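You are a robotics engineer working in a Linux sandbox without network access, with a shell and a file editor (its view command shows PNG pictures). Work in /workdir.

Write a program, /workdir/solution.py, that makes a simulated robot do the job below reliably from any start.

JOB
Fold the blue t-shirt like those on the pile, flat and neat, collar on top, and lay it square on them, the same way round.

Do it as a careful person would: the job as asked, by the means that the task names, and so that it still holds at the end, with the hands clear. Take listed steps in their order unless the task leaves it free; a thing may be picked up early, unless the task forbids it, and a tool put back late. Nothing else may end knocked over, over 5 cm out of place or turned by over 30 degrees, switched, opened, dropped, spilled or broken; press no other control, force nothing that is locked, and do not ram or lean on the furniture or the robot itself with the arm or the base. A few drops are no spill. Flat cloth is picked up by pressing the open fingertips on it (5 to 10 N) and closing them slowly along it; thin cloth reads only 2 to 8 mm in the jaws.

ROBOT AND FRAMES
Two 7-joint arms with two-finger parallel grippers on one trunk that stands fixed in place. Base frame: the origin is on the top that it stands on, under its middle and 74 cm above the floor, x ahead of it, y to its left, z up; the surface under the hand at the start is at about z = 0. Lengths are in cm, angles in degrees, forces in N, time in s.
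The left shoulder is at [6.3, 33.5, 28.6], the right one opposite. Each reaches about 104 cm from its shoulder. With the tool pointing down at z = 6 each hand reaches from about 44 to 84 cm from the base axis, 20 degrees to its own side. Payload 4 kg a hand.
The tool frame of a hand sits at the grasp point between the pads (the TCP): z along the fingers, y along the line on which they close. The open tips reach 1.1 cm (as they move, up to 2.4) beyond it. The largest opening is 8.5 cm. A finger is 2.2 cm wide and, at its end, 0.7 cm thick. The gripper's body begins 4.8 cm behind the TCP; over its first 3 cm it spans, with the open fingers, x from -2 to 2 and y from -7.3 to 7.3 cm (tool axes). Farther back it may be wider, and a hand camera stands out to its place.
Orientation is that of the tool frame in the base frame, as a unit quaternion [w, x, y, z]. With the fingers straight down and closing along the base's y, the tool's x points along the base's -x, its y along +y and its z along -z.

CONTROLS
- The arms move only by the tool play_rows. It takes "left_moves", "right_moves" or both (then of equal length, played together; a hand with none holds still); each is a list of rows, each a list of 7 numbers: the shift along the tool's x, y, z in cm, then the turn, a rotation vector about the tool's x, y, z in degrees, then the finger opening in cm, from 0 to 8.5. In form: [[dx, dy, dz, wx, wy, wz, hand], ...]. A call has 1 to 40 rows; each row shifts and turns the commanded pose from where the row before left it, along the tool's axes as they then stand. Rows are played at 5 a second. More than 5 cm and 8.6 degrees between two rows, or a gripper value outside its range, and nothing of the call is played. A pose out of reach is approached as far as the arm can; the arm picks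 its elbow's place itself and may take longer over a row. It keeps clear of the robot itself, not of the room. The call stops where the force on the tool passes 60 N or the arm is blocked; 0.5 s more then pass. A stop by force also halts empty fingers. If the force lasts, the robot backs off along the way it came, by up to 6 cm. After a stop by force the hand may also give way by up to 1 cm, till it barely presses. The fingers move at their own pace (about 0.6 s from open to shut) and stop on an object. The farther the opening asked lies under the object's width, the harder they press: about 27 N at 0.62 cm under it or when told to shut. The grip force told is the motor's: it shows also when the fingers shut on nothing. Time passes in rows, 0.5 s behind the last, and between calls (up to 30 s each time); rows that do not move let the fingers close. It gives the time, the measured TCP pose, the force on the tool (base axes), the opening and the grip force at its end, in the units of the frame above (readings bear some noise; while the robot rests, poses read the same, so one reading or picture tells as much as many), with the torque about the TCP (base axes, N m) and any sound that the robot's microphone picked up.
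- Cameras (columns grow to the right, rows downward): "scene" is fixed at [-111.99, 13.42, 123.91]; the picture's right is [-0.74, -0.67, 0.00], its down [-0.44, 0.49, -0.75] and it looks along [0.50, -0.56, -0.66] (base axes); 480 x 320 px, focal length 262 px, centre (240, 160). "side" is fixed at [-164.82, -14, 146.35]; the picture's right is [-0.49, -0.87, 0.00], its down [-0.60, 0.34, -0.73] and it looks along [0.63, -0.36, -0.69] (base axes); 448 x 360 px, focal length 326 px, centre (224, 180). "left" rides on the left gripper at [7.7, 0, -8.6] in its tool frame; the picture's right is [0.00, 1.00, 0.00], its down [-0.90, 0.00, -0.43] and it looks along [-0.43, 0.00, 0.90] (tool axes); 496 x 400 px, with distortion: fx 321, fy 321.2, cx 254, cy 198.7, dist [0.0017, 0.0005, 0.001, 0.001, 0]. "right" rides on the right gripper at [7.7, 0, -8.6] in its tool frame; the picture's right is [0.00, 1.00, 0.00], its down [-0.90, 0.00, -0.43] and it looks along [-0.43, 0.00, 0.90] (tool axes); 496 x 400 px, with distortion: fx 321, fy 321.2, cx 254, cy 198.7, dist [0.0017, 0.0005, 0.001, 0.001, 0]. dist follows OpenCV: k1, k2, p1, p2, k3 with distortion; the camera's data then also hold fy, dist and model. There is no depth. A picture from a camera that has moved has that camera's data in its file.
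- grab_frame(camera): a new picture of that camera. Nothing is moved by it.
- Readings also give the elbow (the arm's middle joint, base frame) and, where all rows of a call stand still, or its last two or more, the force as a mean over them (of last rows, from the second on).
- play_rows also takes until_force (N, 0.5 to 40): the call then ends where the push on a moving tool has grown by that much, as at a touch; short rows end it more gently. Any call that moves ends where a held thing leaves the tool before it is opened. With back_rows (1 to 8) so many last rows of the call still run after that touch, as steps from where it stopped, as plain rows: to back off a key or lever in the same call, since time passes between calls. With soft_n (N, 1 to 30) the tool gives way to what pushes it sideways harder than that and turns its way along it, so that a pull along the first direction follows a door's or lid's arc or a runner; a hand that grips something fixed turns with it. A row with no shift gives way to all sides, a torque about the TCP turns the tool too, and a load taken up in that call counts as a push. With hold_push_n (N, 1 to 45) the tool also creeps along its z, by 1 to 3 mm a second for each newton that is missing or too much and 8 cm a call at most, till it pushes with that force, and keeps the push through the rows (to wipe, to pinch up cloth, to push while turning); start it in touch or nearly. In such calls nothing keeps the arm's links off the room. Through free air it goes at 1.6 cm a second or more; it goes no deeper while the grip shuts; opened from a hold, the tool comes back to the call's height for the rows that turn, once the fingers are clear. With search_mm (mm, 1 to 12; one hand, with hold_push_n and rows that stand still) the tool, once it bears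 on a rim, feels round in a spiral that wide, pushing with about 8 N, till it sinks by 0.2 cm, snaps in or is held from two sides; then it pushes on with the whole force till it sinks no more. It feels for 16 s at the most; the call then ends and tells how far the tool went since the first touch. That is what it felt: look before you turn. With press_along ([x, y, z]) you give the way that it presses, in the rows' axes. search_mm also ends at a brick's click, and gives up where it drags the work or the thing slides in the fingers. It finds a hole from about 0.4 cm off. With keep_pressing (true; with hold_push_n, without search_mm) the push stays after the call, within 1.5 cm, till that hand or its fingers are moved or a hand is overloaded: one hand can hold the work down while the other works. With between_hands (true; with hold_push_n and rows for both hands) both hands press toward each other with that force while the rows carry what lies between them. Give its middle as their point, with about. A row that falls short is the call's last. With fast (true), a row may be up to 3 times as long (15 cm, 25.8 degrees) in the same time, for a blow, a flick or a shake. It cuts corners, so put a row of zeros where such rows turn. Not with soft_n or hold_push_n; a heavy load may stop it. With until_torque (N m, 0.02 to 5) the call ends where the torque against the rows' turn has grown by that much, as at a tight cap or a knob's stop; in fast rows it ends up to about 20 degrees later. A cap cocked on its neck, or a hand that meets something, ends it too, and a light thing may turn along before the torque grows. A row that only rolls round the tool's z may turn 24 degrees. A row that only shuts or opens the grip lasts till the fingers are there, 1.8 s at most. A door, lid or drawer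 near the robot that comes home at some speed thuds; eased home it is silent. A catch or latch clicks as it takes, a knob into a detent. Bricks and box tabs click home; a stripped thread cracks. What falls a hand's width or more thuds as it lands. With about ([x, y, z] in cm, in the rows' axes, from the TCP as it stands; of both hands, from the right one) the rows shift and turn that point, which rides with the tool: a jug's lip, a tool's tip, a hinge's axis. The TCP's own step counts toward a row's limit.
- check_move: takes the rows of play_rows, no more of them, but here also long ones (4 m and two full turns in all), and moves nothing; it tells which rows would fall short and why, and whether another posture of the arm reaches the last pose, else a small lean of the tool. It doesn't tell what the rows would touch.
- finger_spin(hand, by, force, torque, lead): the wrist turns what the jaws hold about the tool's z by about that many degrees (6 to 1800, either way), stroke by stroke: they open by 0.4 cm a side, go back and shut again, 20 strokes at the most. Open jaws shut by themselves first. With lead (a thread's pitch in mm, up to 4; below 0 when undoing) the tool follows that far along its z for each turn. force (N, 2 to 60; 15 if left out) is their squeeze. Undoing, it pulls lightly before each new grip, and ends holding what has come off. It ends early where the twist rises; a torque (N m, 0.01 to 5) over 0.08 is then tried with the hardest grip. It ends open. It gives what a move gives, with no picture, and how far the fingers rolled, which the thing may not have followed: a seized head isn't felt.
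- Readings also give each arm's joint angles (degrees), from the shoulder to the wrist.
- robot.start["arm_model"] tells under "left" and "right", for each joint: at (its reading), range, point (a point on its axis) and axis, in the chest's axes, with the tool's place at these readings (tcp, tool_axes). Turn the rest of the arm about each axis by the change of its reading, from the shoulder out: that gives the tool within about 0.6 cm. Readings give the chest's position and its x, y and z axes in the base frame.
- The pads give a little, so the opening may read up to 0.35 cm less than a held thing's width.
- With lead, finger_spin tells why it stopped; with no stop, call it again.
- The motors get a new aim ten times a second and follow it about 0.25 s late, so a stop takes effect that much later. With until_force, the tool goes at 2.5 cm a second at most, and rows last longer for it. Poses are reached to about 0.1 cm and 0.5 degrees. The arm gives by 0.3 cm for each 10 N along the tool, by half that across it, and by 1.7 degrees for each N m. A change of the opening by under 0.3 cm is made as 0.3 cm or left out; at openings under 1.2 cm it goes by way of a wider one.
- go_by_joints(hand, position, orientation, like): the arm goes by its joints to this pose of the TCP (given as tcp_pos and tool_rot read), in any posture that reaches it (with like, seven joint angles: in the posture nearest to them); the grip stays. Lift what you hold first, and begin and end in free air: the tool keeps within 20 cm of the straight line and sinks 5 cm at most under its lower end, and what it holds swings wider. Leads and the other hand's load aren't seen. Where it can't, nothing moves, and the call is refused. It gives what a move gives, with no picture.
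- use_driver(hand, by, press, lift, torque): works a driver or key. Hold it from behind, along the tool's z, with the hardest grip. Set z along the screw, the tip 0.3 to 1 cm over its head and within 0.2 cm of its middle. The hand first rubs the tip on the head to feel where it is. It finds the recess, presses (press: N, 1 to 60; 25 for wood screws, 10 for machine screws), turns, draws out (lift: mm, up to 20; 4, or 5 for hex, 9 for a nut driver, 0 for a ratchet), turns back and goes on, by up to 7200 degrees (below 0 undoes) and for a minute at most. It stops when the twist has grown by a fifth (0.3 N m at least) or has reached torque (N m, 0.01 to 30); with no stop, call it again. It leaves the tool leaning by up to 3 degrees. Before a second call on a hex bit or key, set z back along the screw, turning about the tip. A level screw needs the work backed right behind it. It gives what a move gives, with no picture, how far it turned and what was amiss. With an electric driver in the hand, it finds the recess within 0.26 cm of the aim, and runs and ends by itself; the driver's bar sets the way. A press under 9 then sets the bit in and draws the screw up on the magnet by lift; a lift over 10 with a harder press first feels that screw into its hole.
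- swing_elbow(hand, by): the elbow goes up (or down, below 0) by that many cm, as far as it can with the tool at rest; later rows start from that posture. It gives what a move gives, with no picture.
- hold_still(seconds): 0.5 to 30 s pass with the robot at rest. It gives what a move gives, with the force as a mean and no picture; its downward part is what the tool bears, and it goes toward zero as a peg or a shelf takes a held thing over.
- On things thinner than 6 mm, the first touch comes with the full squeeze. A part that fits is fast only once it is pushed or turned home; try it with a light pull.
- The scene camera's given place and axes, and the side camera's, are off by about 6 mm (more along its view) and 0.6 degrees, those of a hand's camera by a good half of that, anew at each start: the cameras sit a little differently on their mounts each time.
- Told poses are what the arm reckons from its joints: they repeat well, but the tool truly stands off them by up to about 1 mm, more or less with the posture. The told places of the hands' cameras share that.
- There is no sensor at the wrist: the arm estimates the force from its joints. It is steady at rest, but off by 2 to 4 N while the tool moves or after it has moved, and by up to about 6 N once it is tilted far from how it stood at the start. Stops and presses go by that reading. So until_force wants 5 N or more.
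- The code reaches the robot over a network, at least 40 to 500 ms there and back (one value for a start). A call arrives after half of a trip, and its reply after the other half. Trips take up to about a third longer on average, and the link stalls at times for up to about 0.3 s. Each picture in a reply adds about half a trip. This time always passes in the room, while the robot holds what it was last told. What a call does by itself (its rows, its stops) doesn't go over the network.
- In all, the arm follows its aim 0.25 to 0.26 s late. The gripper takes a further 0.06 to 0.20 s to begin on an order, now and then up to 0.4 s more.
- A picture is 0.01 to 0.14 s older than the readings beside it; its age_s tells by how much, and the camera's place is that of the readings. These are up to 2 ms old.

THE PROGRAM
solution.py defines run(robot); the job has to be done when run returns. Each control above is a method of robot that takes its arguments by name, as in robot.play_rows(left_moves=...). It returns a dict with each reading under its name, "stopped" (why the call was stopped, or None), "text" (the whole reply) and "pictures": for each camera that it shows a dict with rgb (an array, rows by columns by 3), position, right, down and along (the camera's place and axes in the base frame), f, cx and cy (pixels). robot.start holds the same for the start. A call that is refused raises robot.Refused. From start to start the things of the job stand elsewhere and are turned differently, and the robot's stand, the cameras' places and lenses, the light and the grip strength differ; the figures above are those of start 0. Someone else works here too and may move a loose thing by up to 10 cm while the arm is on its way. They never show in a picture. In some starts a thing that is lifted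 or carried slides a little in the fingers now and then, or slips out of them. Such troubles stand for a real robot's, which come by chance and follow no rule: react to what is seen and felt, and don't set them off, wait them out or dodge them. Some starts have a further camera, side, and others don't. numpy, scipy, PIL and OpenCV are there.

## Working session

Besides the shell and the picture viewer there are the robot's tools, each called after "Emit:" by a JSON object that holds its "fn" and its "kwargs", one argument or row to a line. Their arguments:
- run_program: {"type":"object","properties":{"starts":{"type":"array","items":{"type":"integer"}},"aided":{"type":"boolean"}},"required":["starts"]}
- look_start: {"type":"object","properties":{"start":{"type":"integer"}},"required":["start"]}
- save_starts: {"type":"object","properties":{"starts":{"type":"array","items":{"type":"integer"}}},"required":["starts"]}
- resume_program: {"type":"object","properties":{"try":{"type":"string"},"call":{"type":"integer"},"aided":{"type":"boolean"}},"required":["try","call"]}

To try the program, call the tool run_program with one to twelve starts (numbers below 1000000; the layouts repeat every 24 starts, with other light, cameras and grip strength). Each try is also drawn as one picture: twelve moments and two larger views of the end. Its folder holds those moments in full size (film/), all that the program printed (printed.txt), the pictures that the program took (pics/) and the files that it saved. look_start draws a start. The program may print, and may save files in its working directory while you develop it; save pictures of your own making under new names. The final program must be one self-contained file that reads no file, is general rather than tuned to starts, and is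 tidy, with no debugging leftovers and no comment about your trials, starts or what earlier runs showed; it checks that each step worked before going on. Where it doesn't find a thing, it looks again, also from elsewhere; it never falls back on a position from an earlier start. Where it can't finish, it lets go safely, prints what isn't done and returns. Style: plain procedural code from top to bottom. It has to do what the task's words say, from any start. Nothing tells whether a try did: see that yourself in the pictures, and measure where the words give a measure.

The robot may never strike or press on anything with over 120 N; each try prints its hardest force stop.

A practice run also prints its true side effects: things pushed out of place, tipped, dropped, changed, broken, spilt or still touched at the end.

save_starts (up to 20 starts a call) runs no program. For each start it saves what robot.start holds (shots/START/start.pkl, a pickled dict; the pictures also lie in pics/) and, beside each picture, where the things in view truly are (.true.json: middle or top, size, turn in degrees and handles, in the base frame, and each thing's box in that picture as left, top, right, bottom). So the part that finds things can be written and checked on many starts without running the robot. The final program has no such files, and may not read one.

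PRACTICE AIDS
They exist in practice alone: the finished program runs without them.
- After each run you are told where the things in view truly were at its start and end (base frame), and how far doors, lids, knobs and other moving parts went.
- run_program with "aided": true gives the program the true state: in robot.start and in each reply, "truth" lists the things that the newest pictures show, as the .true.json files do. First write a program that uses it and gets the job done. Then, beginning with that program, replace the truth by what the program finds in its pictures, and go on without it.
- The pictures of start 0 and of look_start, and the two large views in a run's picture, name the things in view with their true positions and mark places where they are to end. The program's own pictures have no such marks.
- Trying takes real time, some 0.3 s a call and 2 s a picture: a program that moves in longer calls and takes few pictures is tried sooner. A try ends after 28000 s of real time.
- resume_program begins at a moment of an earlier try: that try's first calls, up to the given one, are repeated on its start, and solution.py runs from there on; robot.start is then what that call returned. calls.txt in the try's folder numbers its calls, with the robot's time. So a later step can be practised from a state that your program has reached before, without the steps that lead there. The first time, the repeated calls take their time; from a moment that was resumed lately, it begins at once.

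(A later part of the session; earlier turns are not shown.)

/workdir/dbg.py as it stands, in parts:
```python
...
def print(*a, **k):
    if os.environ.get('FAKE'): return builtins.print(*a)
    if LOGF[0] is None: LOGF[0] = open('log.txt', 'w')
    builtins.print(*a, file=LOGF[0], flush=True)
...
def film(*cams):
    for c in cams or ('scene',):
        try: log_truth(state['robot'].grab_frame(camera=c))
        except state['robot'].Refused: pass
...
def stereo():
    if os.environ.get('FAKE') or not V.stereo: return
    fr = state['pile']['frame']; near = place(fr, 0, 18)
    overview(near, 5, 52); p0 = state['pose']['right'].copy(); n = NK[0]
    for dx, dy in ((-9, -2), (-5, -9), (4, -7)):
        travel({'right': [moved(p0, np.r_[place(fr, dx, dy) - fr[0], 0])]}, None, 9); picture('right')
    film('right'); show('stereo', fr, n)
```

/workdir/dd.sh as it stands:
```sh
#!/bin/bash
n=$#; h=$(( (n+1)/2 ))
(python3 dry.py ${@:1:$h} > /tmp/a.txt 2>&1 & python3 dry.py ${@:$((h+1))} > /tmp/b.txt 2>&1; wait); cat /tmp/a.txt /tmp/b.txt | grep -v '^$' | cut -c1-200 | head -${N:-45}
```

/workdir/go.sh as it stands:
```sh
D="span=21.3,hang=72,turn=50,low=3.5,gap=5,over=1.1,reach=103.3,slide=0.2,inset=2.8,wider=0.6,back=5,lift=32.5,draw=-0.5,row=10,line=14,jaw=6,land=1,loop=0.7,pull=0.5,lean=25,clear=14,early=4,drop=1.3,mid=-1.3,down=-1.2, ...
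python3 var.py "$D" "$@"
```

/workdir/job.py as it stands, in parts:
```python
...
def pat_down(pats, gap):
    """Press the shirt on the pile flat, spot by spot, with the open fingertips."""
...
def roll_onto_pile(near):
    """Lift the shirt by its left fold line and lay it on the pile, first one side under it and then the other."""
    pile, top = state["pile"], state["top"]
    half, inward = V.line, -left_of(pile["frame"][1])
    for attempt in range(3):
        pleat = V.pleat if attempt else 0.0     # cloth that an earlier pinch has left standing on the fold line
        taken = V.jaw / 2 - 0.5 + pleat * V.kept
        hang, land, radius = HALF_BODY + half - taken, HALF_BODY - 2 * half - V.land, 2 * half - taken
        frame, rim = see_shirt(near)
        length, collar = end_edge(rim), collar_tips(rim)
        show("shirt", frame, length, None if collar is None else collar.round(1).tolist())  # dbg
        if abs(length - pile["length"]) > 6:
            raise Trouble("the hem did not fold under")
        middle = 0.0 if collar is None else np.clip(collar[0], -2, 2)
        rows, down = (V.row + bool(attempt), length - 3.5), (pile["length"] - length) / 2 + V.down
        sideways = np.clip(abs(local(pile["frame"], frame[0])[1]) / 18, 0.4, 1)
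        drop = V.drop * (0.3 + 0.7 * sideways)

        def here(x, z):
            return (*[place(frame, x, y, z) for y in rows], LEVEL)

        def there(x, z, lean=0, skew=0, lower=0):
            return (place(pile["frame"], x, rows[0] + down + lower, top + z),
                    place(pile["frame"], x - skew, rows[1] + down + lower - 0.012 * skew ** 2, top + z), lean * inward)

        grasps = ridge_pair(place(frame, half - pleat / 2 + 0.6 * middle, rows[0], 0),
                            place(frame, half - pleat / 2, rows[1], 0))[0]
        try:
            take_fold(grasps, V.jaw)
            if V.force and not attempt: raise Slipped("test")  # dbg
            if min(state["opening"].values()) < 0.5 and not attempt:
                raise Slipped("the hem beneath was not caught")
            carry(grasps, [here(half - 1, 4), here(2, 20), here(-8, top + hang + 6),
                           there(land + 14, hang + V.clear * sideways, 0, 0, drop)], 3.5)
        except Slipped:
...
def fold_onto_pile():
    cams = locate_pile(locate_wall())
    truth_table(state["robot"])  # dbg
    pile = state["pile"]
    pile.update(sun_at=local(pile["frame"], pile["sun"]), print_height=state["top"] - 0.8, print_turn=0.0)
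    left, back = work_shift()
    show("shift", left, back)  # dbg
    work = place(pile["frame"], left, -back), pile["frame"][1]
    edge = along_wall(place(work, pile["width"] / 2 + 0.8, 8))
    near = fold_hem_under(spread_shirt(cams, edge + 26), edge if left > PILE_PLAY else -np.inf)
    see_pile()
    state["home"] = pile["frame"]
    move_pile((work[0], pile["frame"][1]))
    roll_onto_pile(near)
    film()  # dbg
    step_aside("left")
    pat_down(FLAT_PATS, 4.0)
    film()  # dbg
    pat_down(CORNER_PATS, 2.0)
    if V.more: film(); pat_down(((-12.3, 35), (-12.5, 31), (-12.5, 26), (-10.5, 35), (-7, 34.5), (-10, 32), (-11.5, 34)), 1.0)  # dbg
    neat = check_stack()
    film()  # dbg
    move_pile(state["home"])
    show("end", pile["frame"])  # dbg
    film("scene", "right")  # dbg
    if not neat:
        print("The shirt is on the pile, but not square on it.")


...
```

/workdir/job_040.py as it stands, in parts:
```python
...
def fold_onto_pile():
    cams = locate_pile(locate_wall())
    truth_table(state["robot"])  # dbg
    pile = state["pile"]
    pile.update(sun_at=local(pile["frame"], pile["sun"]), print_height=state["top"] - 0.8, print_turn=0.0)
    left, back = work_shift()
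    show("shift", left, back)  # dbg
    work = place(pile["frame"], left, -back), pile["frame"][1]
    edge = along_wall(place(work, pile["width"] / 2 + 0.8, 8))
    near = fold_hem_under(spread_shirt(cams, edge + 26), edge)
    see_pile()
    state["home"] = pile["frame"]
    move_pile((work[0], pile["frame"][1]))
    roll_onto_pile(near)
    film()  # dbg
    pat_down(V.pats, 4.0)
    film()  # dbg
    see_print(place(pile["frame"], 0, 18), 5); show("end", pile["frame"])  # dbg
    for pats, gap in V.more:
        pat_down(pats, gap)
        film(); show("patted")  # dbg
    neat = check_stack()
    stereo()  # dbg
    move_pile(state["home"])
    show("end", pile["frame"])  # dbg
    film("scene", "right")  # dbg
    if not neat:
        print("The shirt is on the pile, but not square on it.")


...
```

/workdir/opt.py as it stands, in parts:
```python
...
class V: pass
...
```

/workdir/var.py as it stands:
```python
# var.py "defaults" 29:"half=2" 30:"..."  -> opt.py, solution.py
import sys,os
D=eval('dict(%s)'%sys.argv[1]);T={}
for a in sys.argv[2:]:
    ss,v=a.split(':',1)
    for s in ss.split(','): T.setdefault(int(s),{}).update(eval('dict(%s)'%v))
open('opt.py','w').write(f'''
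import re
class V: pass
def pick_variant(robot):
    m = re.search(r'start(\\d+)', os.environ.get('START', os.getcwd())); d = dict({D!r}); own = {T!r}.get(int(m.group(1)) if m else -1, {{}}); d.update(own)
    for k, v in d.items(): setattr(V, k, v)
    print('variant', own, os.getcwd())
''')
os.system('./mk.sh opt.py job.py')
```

View /workdir/v/a.png

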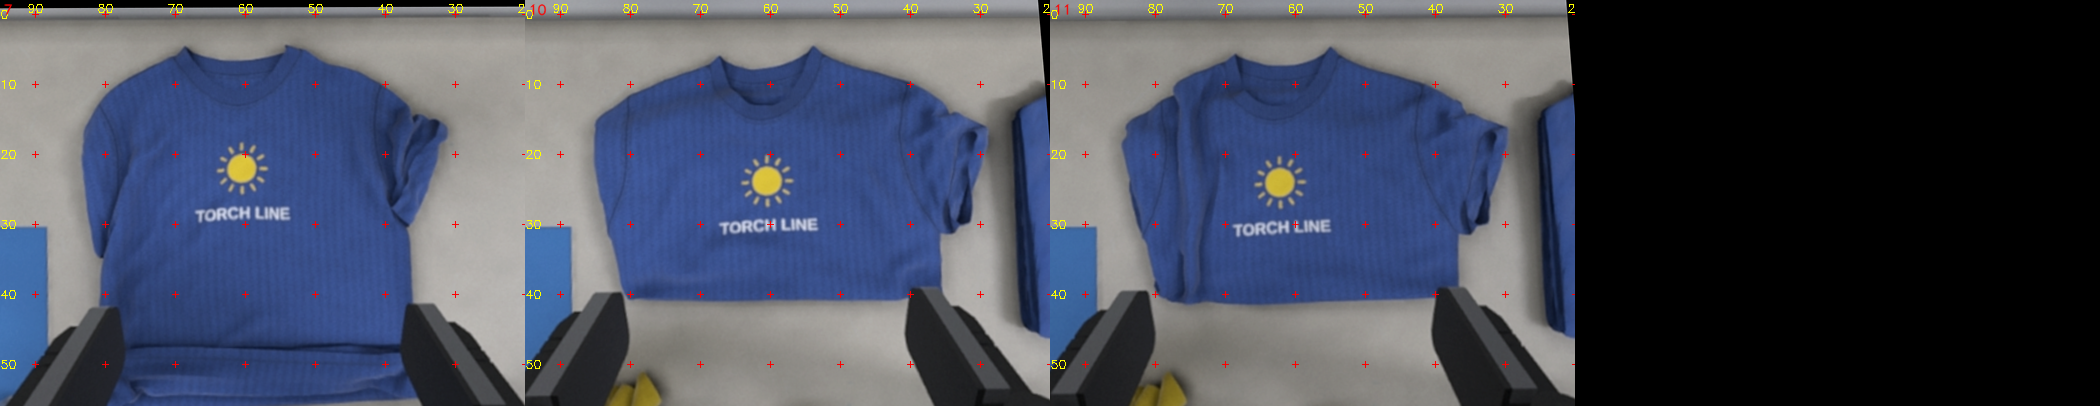

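```bash
cd /workdir && python3 - <<'E'
s=open('job.py').read()
def rep(a,b):
    global s
    assert s.count(a)==1,a
    s=s.replace(a,b)
rep('''        pleat = V.pleat if attempt else 0.0     # cloth that an earlier pinch has left standing on the fold line
        taken = V.jaw / 2 - 0.5 + pleat * V.kept
''','''        pleat = V.pleat if attempt else 0.0     # an earlier pinch has left one so high on the fold line
        taken = V.jaw / 2 - 0.5 + pleat
''')
rep("rows, down = (V.row + bool(attempt), length - 3.5), (pile","rows = np.clip(2 * length - 64.3, V.row, 11.5), length - V.rend\n        down = (pile")
rep("half - pleat / 2 + 0.6","half - pleat + 0.6")
rep("half - pleat / 2, rows","half - pleat, rows")
rep('''    if V.more: film(); pat_down(((-12.3, 35), (-12.5, 31), (-12.5, 26), (-10.5, 35), (-7, 34.5), (-10, 32), (-11.5, 34)), 1.0)  # dbg
''','''    stereo()  # dbg
    if V.more: pat_down(((12.5, 34), (12.5, 30), (10, 33.5), (7, 34), (3, 34), (-1, 34), (-5, 34), (12, 32)), 2.0); stereo()  # dbg
''')
open('job.py','w').write(s)
E
sed -i 's/pleat=3.6,kept=0.2,/pleat=1.6,rend=3.5,/;s/more=0/more=1/' go.sh && python3 -c "
for s in range(165,200): print(s,s%24,'A' if s%24 in (1,3,8,10,15,17,20,21) else '',end='; ')" && bash go.sh 165,169,171,176:"skew=2.5,skew2=5.2" 178,183,166:"force=1" 185,169,167,168:"jaw=7" 188,171,170:"rend=2.7" && N=20 ./dd.sh 8 9
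```

```text
165 21 A; 166 22 ; 167 23 ; 168 0 ; 169 1 A; 170 2 ; 171 3 A; 172 4 ; 173 5 ; 174 6 ; 175 7 ; 176 8 A; 177 9 ; 178 10 A; 179 11 ; 180 12 ; 181 13 ; 182 14 ; 183 15 A; 184 16 ; 185 17 A; 186 18 ; 187 19 ; 188 20 A; 189 21 A; 190 22 ; 191 23 ; 192 0 ; 193 1 A; 194 2 ; 195 3 A; 196 4 ; 197 5 ; 198 6 ; 199 7 ; ===== 8 A
* shift 10.0 * centre 57.0 * wait 15 
   !! fold_onto_pile>move_pile>push_pile>go {'rwall': 1.0} 
   !! fold_onto_pile>move_pile>push_pile {'rwall': 1.0} 
   !! fold_onto_pile>move_pile>push_pile {'rwall': 1.0} 
 sim t 240 postures 2 cpu 17
===== 9 B
* shift 16.0 * centre 50.0 * wait 30 * swung 6.0 
 sim t 211 postures 1 cpu 16
```

Emit:
{"fn": "run_program", "kwargs": {
  "starts": [165,169,171,176,178,183,185,188,166,167,168,170],
  "aided": true
}}

```text
start 165: the program ran to its end; ended at 269 s after 126 calls; force stops 0; side effects: none; picture: runs/045_start165/film.png
truly, at the start (base frame, cm): blue t-shirt middle [30.2, -16.4, 3.3], its own corners (two of the hem, then the upper outer ends) [[20.9, -36.2, 0.2], [17.9, 0.6, 0.2], [40.6, -8.6, 0.1], [39.2, -20.8, 0.1]], the middle of its top edge [33.9, -16.8, 7.3], 25% lying open; folded blue t-shirt middle [16.7, -58.9, 2.9], turned -89.0 degrees; folded blue t-shirt middle [18.4, -58.4, 0.9], turned -91.0 degrees; yellow plug middle [29.2, -86.0, 0.6], turned -90.0 degrees
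truly, at the end (base frame, cm): blue t-shirt middle [14.9, -57.4, 4.9], its own corners (two of the hem, then the upper outer ends) [[27.7, -50.8, 4.6], [24.9, -56.1, 4.3], [20.5, -50.2, 4.0], [20.7, -60.2, 5.0]], the middle of its top edge [33.8, -56.8, 4.1], 30% lying open; folded blue t-shirt middle [16.0, -57.6, 2.9], turned -89.0 degrees; folded blue t-shirt middle [17.4, -57.8, 0.9], turned -90.0 degrees

start 169: the program ran to its end; ended at 289 s after 125 calls; force stops 0; side effects: none; picture: runs/045_start169/film.png
truly, at the start (base frame, cm): blue t-shirt middle [29.4, -17.0, 3.3], its own corners (two of the hem, then the upper outer ends) [[14.9, -33.3, 0.2], [22.5, 2.8, 0.2], [41.6, -12.4, 0.1], [36.8, -23.8, 0.1]], the middle of its top edge [32.8, -18.4, 7.3], 25% lying open; folded blue t-shirt middle [19.8, -57.8, 2.9], turned -93.0 degrees; folded blue t-shirt middle [21.5, -57.9, 0.9], turned -96.0 degrees
truly, at the end (base frame, cm): blue t-shirt middle [18.3, -56.9, 5.0], its own corners (two of the hem, then the upper outer ends) [[31.6, -51.9, 5.1], [30.5, -61.8, 4.3], [24.5, -52.6, 4.0], [22.8, -59.6, 4.8]], the middle of its top edge [36.5, -57.8, 4.1], 29% lying open; folded blue t-shirt middle [19.2, -56.2, 2.9], turned -94.0 degrees; folded blue t-shirt middle [20.8, -55.7, 0.9], turned -94.0 degrees

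start 171: the program ran to its end; ended at 309 s after 125 calls; force stops 0; side effects: none; picture: runs/045_start171/film.png
truly, at the start (base frame, cm): blue t-shirt middle [30.5, -18.6, 3.3], its own corners (two of the hem, then the upper outer ends) [[19.4, -37.3, 0.2], [20.0, -0.4, 0.2], [41.6, -11.8, 0.1], [39.1, -23.8, 0.1]], the middle of its top edge [34.2, -19.4, 7.3], 25% lying open; folded blue t-shirt middle [16.7, -58.9, 2.9], turned -89.0 degrees; folded blue t-shirt middle [18.4, -58.4, 0.9], turned -91.0 degrees
truly, at the end (base frame, cm): blue t-shirt middle [13.8, -58.9, 4.9], its own corners (two of the hem, then the upper outer ends) [[26.0, -52.2, 5.1], [23.2, -60.5, 4.6], [19.2, -53.2, 4.0], [20.4, -59.1, 5.4]], the middle of its top edge [33.0, -59.3, 4.1], 30% lying open; folded blue t-shirt middle [14.9, -58.5, 2.9], turned -90.0 degrees; folded blue t-shirt middle [16.4, -58.1, 0.9], turned -90.0 degrees

start 176: the program ran to its end; ended at 292 s after 133 calls; force stops 0; side effects: none; picture: runs/045_start176/film.png
truly, at the start (base frame, cm): blue t-shirt middle [27.9, -13.8, 3.3], its own corners (two of the hem, then the upper outer ends) [[18.3, -33.3, 0.2], [16.0, 3.6, 0.2], [38.4, -6.1, 0.1], [36.9, -18.3, 0.1]], the middle of its top edge [31.6, -14.2, 7.3], 25% lying open; folded blue t-shirt middle [16.1, -59.0, 2.9], turned -89.0 degrees; folded blue t-shirt middle [17.8, -58.4, 0.9], turned -91.0 degrees
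truly, at the end (base frame, cm): blue t-shirt middle [14.1, -58.3, 4.9], its own corners (two of the hem, then the upper outer ends) [[28.5, -52.5, 4.1], [24.4, -58.0, 4.5], [20.0, -51.1, 4.0], [19.8, -61.3, 5.0]], the middle of its top edge [31.8, -57.6, 4.1], 29% lying open; folded blue t-shirt middle [14.8, -58.2, 2.9], turned -89.0 degrees; folded blue t-shirt middle [16.2, -57.7, 0.9], turned -89.0 degrees

start 178: the program ran to its end; ended at 311 s after 132 calls; force stops 0; side effects: none; picture: runs/045_start178/film.png
truly, at the start (base frame, cm): blue t-shirt middle [28.7, -14.5, 3.3], its own corners (two of the hem, then the upper outer ends) [[19.0, -34.0, 0.2], [16.9, 2.9, 0.2], [39.3, -6.9, 0.1], [37.6, -19.1, 0.1]], the middle of its top edge [32.4, -15.0, 7.3], 25% lying open; folded blue t-shirt middle [17.8, -59.1, 2.9], turned -90.0 degrees; folded blue t-shirt middle [19.5, -58.8, 0.9], turned -93.0 degrees
truly, at the end (base frame, cm): blue t-shirt middle [15.7, -59.5, 4.9], its own corners (two of the hem, then the upper outer ends) [[25.9, -54.7, 5.2], [28.1, -62.6, 4.3], [23.0, -54.4, 4.0], [20.8, -62.6, 4.9]], the middle of its top edge [34.1, -58.5, 4.1], 30% lying open; folded blue t-shirt middle [16.6, -58.5, 2.9], turned -90.0 degrees; folded blue t-shirt middle [18.1, -58.2, 0.9], turned -90.0 degrees

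start 183: the program ran to its end; ended at 297 s after 134 calls; force stops 0; side effects: none; picture: runs/045_start183/film.png
truly, at the start (base frame, cm): blue t-shirt middle [30.3, -16.8, 3.3], its own corners (two of the hem, then the upper outer ends) [[21.8, -36.8, 0.2], [17.6, -0.1, 0.2], [40.5, -8.6, 0.1], [39.5, -20.8, 0.1]], the middle of its top edge [34.1, -17.0, 7.3], 25% lying open; folded blue t-shirt middle [23.4, -59.0, 2.9], turned -88.0 degrees; folded blue t-shirt middle [25.0, -58.3, 0.9], turned -90.0 degrees
truly, at the end (base frame, cm): blue t-shirt middle [21.4, -57.7, 4.9], its own corners (two of the hem, then the upper outer ends) [[30.8, -52.0, 4.5], [33.5, -60.1, 4.1], [28.8, -53.5, 4.0], [26.2, -60.0, 5.0]], the middle of its top edge [39.7, -57.8, 4.1], 30% lying open; folded blue t-shirt middle [22.1, -57.6, 2.9], turned -90.0 degrees; folded blue t-shirt middle [23.5, -57.6, 0.9], turned -90.0 degrees

start 185: the program ran to its end; ended at 282 s after 127 calls; force stops 0; side effects: none; picture: runs/045_start185/film.png
truly, at the start (base frame, cm): blue t-shirt middle [26.2, -13.7, 3.3], its own corners (two of the hem, then the upper outer ends) [[17.3, -33.6, 0.2], [13.6, 3.1, 0.2], [36.4, -5.6, 0.1], [35.3, -17.9, 0.1]], the middle of its top edge [29.9, -14.0, 7.3], 25% lying open; folded blue t-shirt middle [18.3, -58.6, 2.9], turned -89.0 degrees; folded blue t-shirt middle [20.0, -58.2, 0.9], turned -92.0 degrees
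truly, at the end (base frame, cm): blue t-shirt middle [16.6, -58.4, 4.9], its own corners (two of the hem, then the upper outer ends) [[28.9, -51.7, 4.3], [25.5, -57.6, 4.6], [22.9, -51.4, 4.0], [22.8, -61.5, 4.9]], the middle of its top edge [34.5, -58.3, 4.1], 29% lying open; folded blue t-shirt middle [17.9, -57.6, 2.9], turned -90.0 degrees; folded blue t-shirt middle [19.4, -57.3, 0.9], turned -91.0 degrees

start 188: the program ran to its end; ended at 306 s after 136 calls; force stops 0; side effects: none; picture: runs/045_start188/film.png
truly, at the start (base frame, cm): blue t-shirt middle [31.1, -18.5, 3.3], its own corners (two of the hem, then the upper outer ends) [[20.0, -37.2, 0.2], [20.6, -0.3, 0.2], [42.3, -11.7, 0.1], [39.7, -23.7, 0.1]], the middle of its top edge [34.8, -19.2, 7.3], 25% lying open; folded blue t-shirt middle [17.3, -59.6, 2.9], turned -89.0 degrees; folded blue t-shirt middle [19.0, -59.1, 0.9], turned -91.0 degrees
truly, at the end (base frame, cm): blue t-shirt middle [16.4, -59.8, 4.9], its own corners (two of the hem, then the upper outer ends) [[30.7, -53.6, 4.1], [28.5, -61.4, 4.1], [23.1, -53.9, 4.0], [21.1, -63.1, 4.9]], the middle of its top edge [35.0, -59.2, 4.2], 30% lying open; folded blue t-shirt middle [16.6, -58.8, 2.9], turned -90.0 degrees; folded blue t-shirt middle [18.4, -58.2, 0.9], turned -91.0 degrees

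start 166: the program ran to its end; ended at 251 s after 123 calls; force stops 0; side effects: none; picture: runs/045_start166/film.png
truly, at the start (base frame, cm): blue t-shirt middle [33.7, -20.2, 3.3], its own corners (two of the hem, then the upper outer ends) [[39.1, -41.3, 0.2], [13.4, -14.8, 0.2], [36.7, -7.5, 0.1], [43.4, -17.8, 0.1]], the middle of its top edge [36.8, -18.1, 7.3], 25% lying open; folded blue t-shirt middle [53.4, -58.2, 2.9], turned -44.0 degrees; folded blue t-shirt middle [54.3, -56.6, 0.9], turned -46.0 degrees
truly, at the end (base frame, cm): blue t-shirt middle [51.1, -59.3, 4.9], its own corners (two of the hem, then the upper outer ends) [[55.1, -46.9, 4.9], [59.9, -52.4, 4.1], [53.0, -52.1, 4.0], [59.2, -56.7, 5.0]], the middle of its top edge [64.8, -45.9, 4.1], 30% lying open; folded blue t-shirt middle [52.5, -58.5, 2.9], turned -44.0 degrees; folded blue t-shirt middle [53.4, -56.9, 0.9], turned -45.0 degrees

start 167: the program ran to its end; ended at 255 s after 113 calls; force stops 0; side effects: none; picture: runs/045_start167/film.png
truly, at the start (base frame, cm): blue t-shirt middle [33.5, -22.7, 3.3], its own corners (two of the hem, then the upper outer ends) [[36.6, -44.2, 0.2], [13.9, -15.2, 0.2], [37.8, -10.4, 0.1], [43.4, -21.4, 0.1]], the middle of its top edge [36.8, -21.0, 7.3], 25% lying open; folded blue t-shirt middle [53.4, -58.2, 2.9], turned -43.0 degrees; folded blue t-shirt middle [54.2, -56.6, 0.9], turned -45.0 degrees; yellow lead middle [75.0, -78.6, 0.2]; yellow plug middle [81.4, -68.5, 0.6], turned -45.0 degrees
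truly, at the end (base frame, cm): blue t-shirt middle [52.7, -60.6, 4.9], its own corners (two of the hem, then the upper outer ends) [[56.7, -45.7, 4.1], [60.4, -54.4, 4.6], [55.3, -52.3, 4.0], [58.6, -59.9, 4.9]], the middle of its top edge [65.4, -46.4, 4.2], 31% lying open; folded blue t-shirt middle [53.1, -59.3, 2.9], turned -43.0 degrees; folded blue t-shirt middle [53.8, -57.6, 0.9], turned -44.0 degrees

start 168: the program ran to its end; ended at 251 s after 107 calls; force stops 0; side effects: none; picture: runs/045_start168/film.png
truly, at the start (base frame, cm): blue t-shirt middle [32.8, -20.2, 3.3], its own corners (two of the hem, then the upper outer ends) [[40.0, -40.8, 0.2], [12.1, -16.6, 0.2], [34.7, -7.3, 0.1], [42.3, -17.0, 0.1]], the middle of its top edge [35.7, -17.9, 7.3], 25% lying open; folded blue t-shirt middle [53.4, -58.2, 2.9], turned -44.0 degrees; folded blue t-shirt middle [54.3, -56.6, 0.9], turned -46.0 degrees
truly, at the end (base frame, cm): blue t-shirt middle [52.1, -60.6, 4.9], its own corners (two of the hem, then the upper outer ends) [[56.5, -46.4, 5.2], [60.8, -53.8, 4.3], [53.3, -53.2, 4.0], [58.2, -60.1, 5.0]], the middle of its top edge [64.5, -46.4, 4.1], 30% lying open; folded blue t-shirt middle [53.0, -58.8, 2.9], turned -43.0 degrees; folded blue t-shirt middle [53.8, -57.2, 0.9], turned -44.0 degrees

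start 170: the program ran to its end; ended at 248 s after 113 calls; force stops 0; side effects: none; picture: runs/045_start170/film.png
truly, at the start (base frame, cm): blue t-shirt middle [38.8, -23.8, 3.3], its own corners (two of the hem, then the upper outer ends) [[45.1, -44.6, 0.2], [18.3, -19.2, 0.2], [41.3, -11.0, 0.1], [48.4, -21.0, 0.1]], the middle of its top edge [41.8, -21.6, 7.3], 25% lying open; folded blue t-shirt middle [55.9, -61.8, 2.9], turned -46.0 degrees; folded blue t-shirt middle [56.9, -60.5, 0.9], turned -49.0 degrees
truly, at the end (base frame, cm): blue t-shirt middle [54.4, -63.4, 4.9], its own corners (two of the hem, then the upper outer ends) [[60.8, -52.8, 4.8], [62.8, -58.5, 4.5], [54.1, -57.3, 4.0], [61.8, -60.3, 4.9]], the middle of its top edge [68.5, -49.8, 4.1], 31% lying open; folded blue t-shirt middle [55.2, -62.3, 2.9], turned -45.0 degrees; folded blue t-shirt middle [56.4, -60.8, 0.9], turned -46.0 degrees
```

```bash
cd /workdir && cat > an6.py <<'E'
import sys,glob,re
for r in sorted(glob.glob(f'runs/{sys.argv[1]}_start*'),key=lambda r:int(r.split('start')[1])):
    log=open(r+'/log.txt').read();i=log.find('* shirt')
    print(r.split('start')[1],re.findall(r"\* shirt \(.*?\) ([\d.]+)",log),*re.findall(r'top ([\d.]+)',log[i:])[1:],'|',*re.findall(r'\* stack (.*)',log),*re.findall(r'variant (\{.*\})',log),*re.findall(r'not done.*',log))
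E
python3 an6.py 045; I=1 python3 sh.py 4 7 $(for s in 165 169 171 176 178 183 185 188 166 167 168 170; do echo -n "045:$s,"; done | sed 's/,$//'); cp v/a.png v/b.png; I=0 python3 zm.py 045 4 8 165,169,171,176,178,183,185,188,166,167,168,170
```

```text
165 ['36.47'] 8.8 7.6 7.6 7.2 7.2 | [-0.5, 16.1] -1.13 [1.1, 1.3] {'skew': 2.5, 'skew2': 5.2}
166 ['36.1', '35.99'] 9.3 7.3 6.9 6.9 | [0.1, 17.6] -2.5 [1.3, 1.2] {'force': 1}
167 ['34.43'] 8.2 7.4 7.4 6.8 6.8 | [-0.9, 16.5] -4.27 [1.2, 1.2] {'jaw': 7}
168 ['35.95'] 9.2 7.8 7.5 7.6 7.6 | [-0.2, 17.7] -4.75 [1.3, 1.8] {'jaw': 7}
169 ['35.7'] 8.5 7.4 7.4 6.9 6.9 | [-1.1, 16.5] 0.0 [1.1, 1.1] {'skew': 2.5, 'skew2': 5.2, 'jaw': 7}
170 ['36.21'] 9.2 8.0 7.7 7.1 7.1 | [-0.3, 16.5] -2.55 [1.2, 1.8] {'rend': 2.7}
171 ['36.11'] 7.7 7.4 7.4 7.4 | [-0.4, 16.0] -2.27 [0.9, 1.9] {'skew': 2.5, 'skew2': 5.2, 'rend': 2.7}
176 ['35.61'] 9.6 7.9 7.7 7.1 7.1 | [-0.7, 15.8] -0.32 [1.2, 1.6] {'skew': 2.5, 'skew2': 5.2}
178 ['35.77', '35.8'] 9.0 7.5 7.5 6.8 6.9 | [-1.0, 16.4] -0.07 [1.6, 1.3] {'force': 1}
183 ['35.29', '35.5'] 8.9 7.8 7.6 7.4 7.5 | [-0.4, 16.5] 0.02 [1.6, 1.1] {'force': 1}
185 ['36.05'] 8.8 7.5 7.4 7.1 7.1 | [-1.0, 16.5] -1.9 [0.8, 1.1] {'jaw': 7}
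188 ['34.62', '34.86'] 9.1 7.8 7.8 7.2 7.2 | [-1.1, 15.9] -0.28 [1.3, 1.8] {'rend': 2.7}
045:165 1 [-0.3  0.8  1.3  1.8  2.4]
045:169 1 [-0.2  1.   1.7  2.1  2.4]
045:171 1 [0.  0.9 1.3 1.8 2.1]
045:176 1 [-0.8  0.4  0.9  1.2  1.7]
045:178 1 [-0.3  0.8  1.5  1.8  2.2]
045:183 1 [-0.5  0.6  1.2  1.5  2.2]
045:185 1 [0.  1.  1.7 2.1 2.5]
045:188 1 [-0.6  0.8  1.2  1.7  2.4]
045:166 1 [0.3 1.7 2.1 2.4 2.8]
045:167 1 [-0.6  0.6  1.2  1.7  2.1]
045:168 1 [-0.2  0.8  1.5  1.8  2.7]
045:170 1 [0.4 1.3 1.8 2.2 2.7]
```

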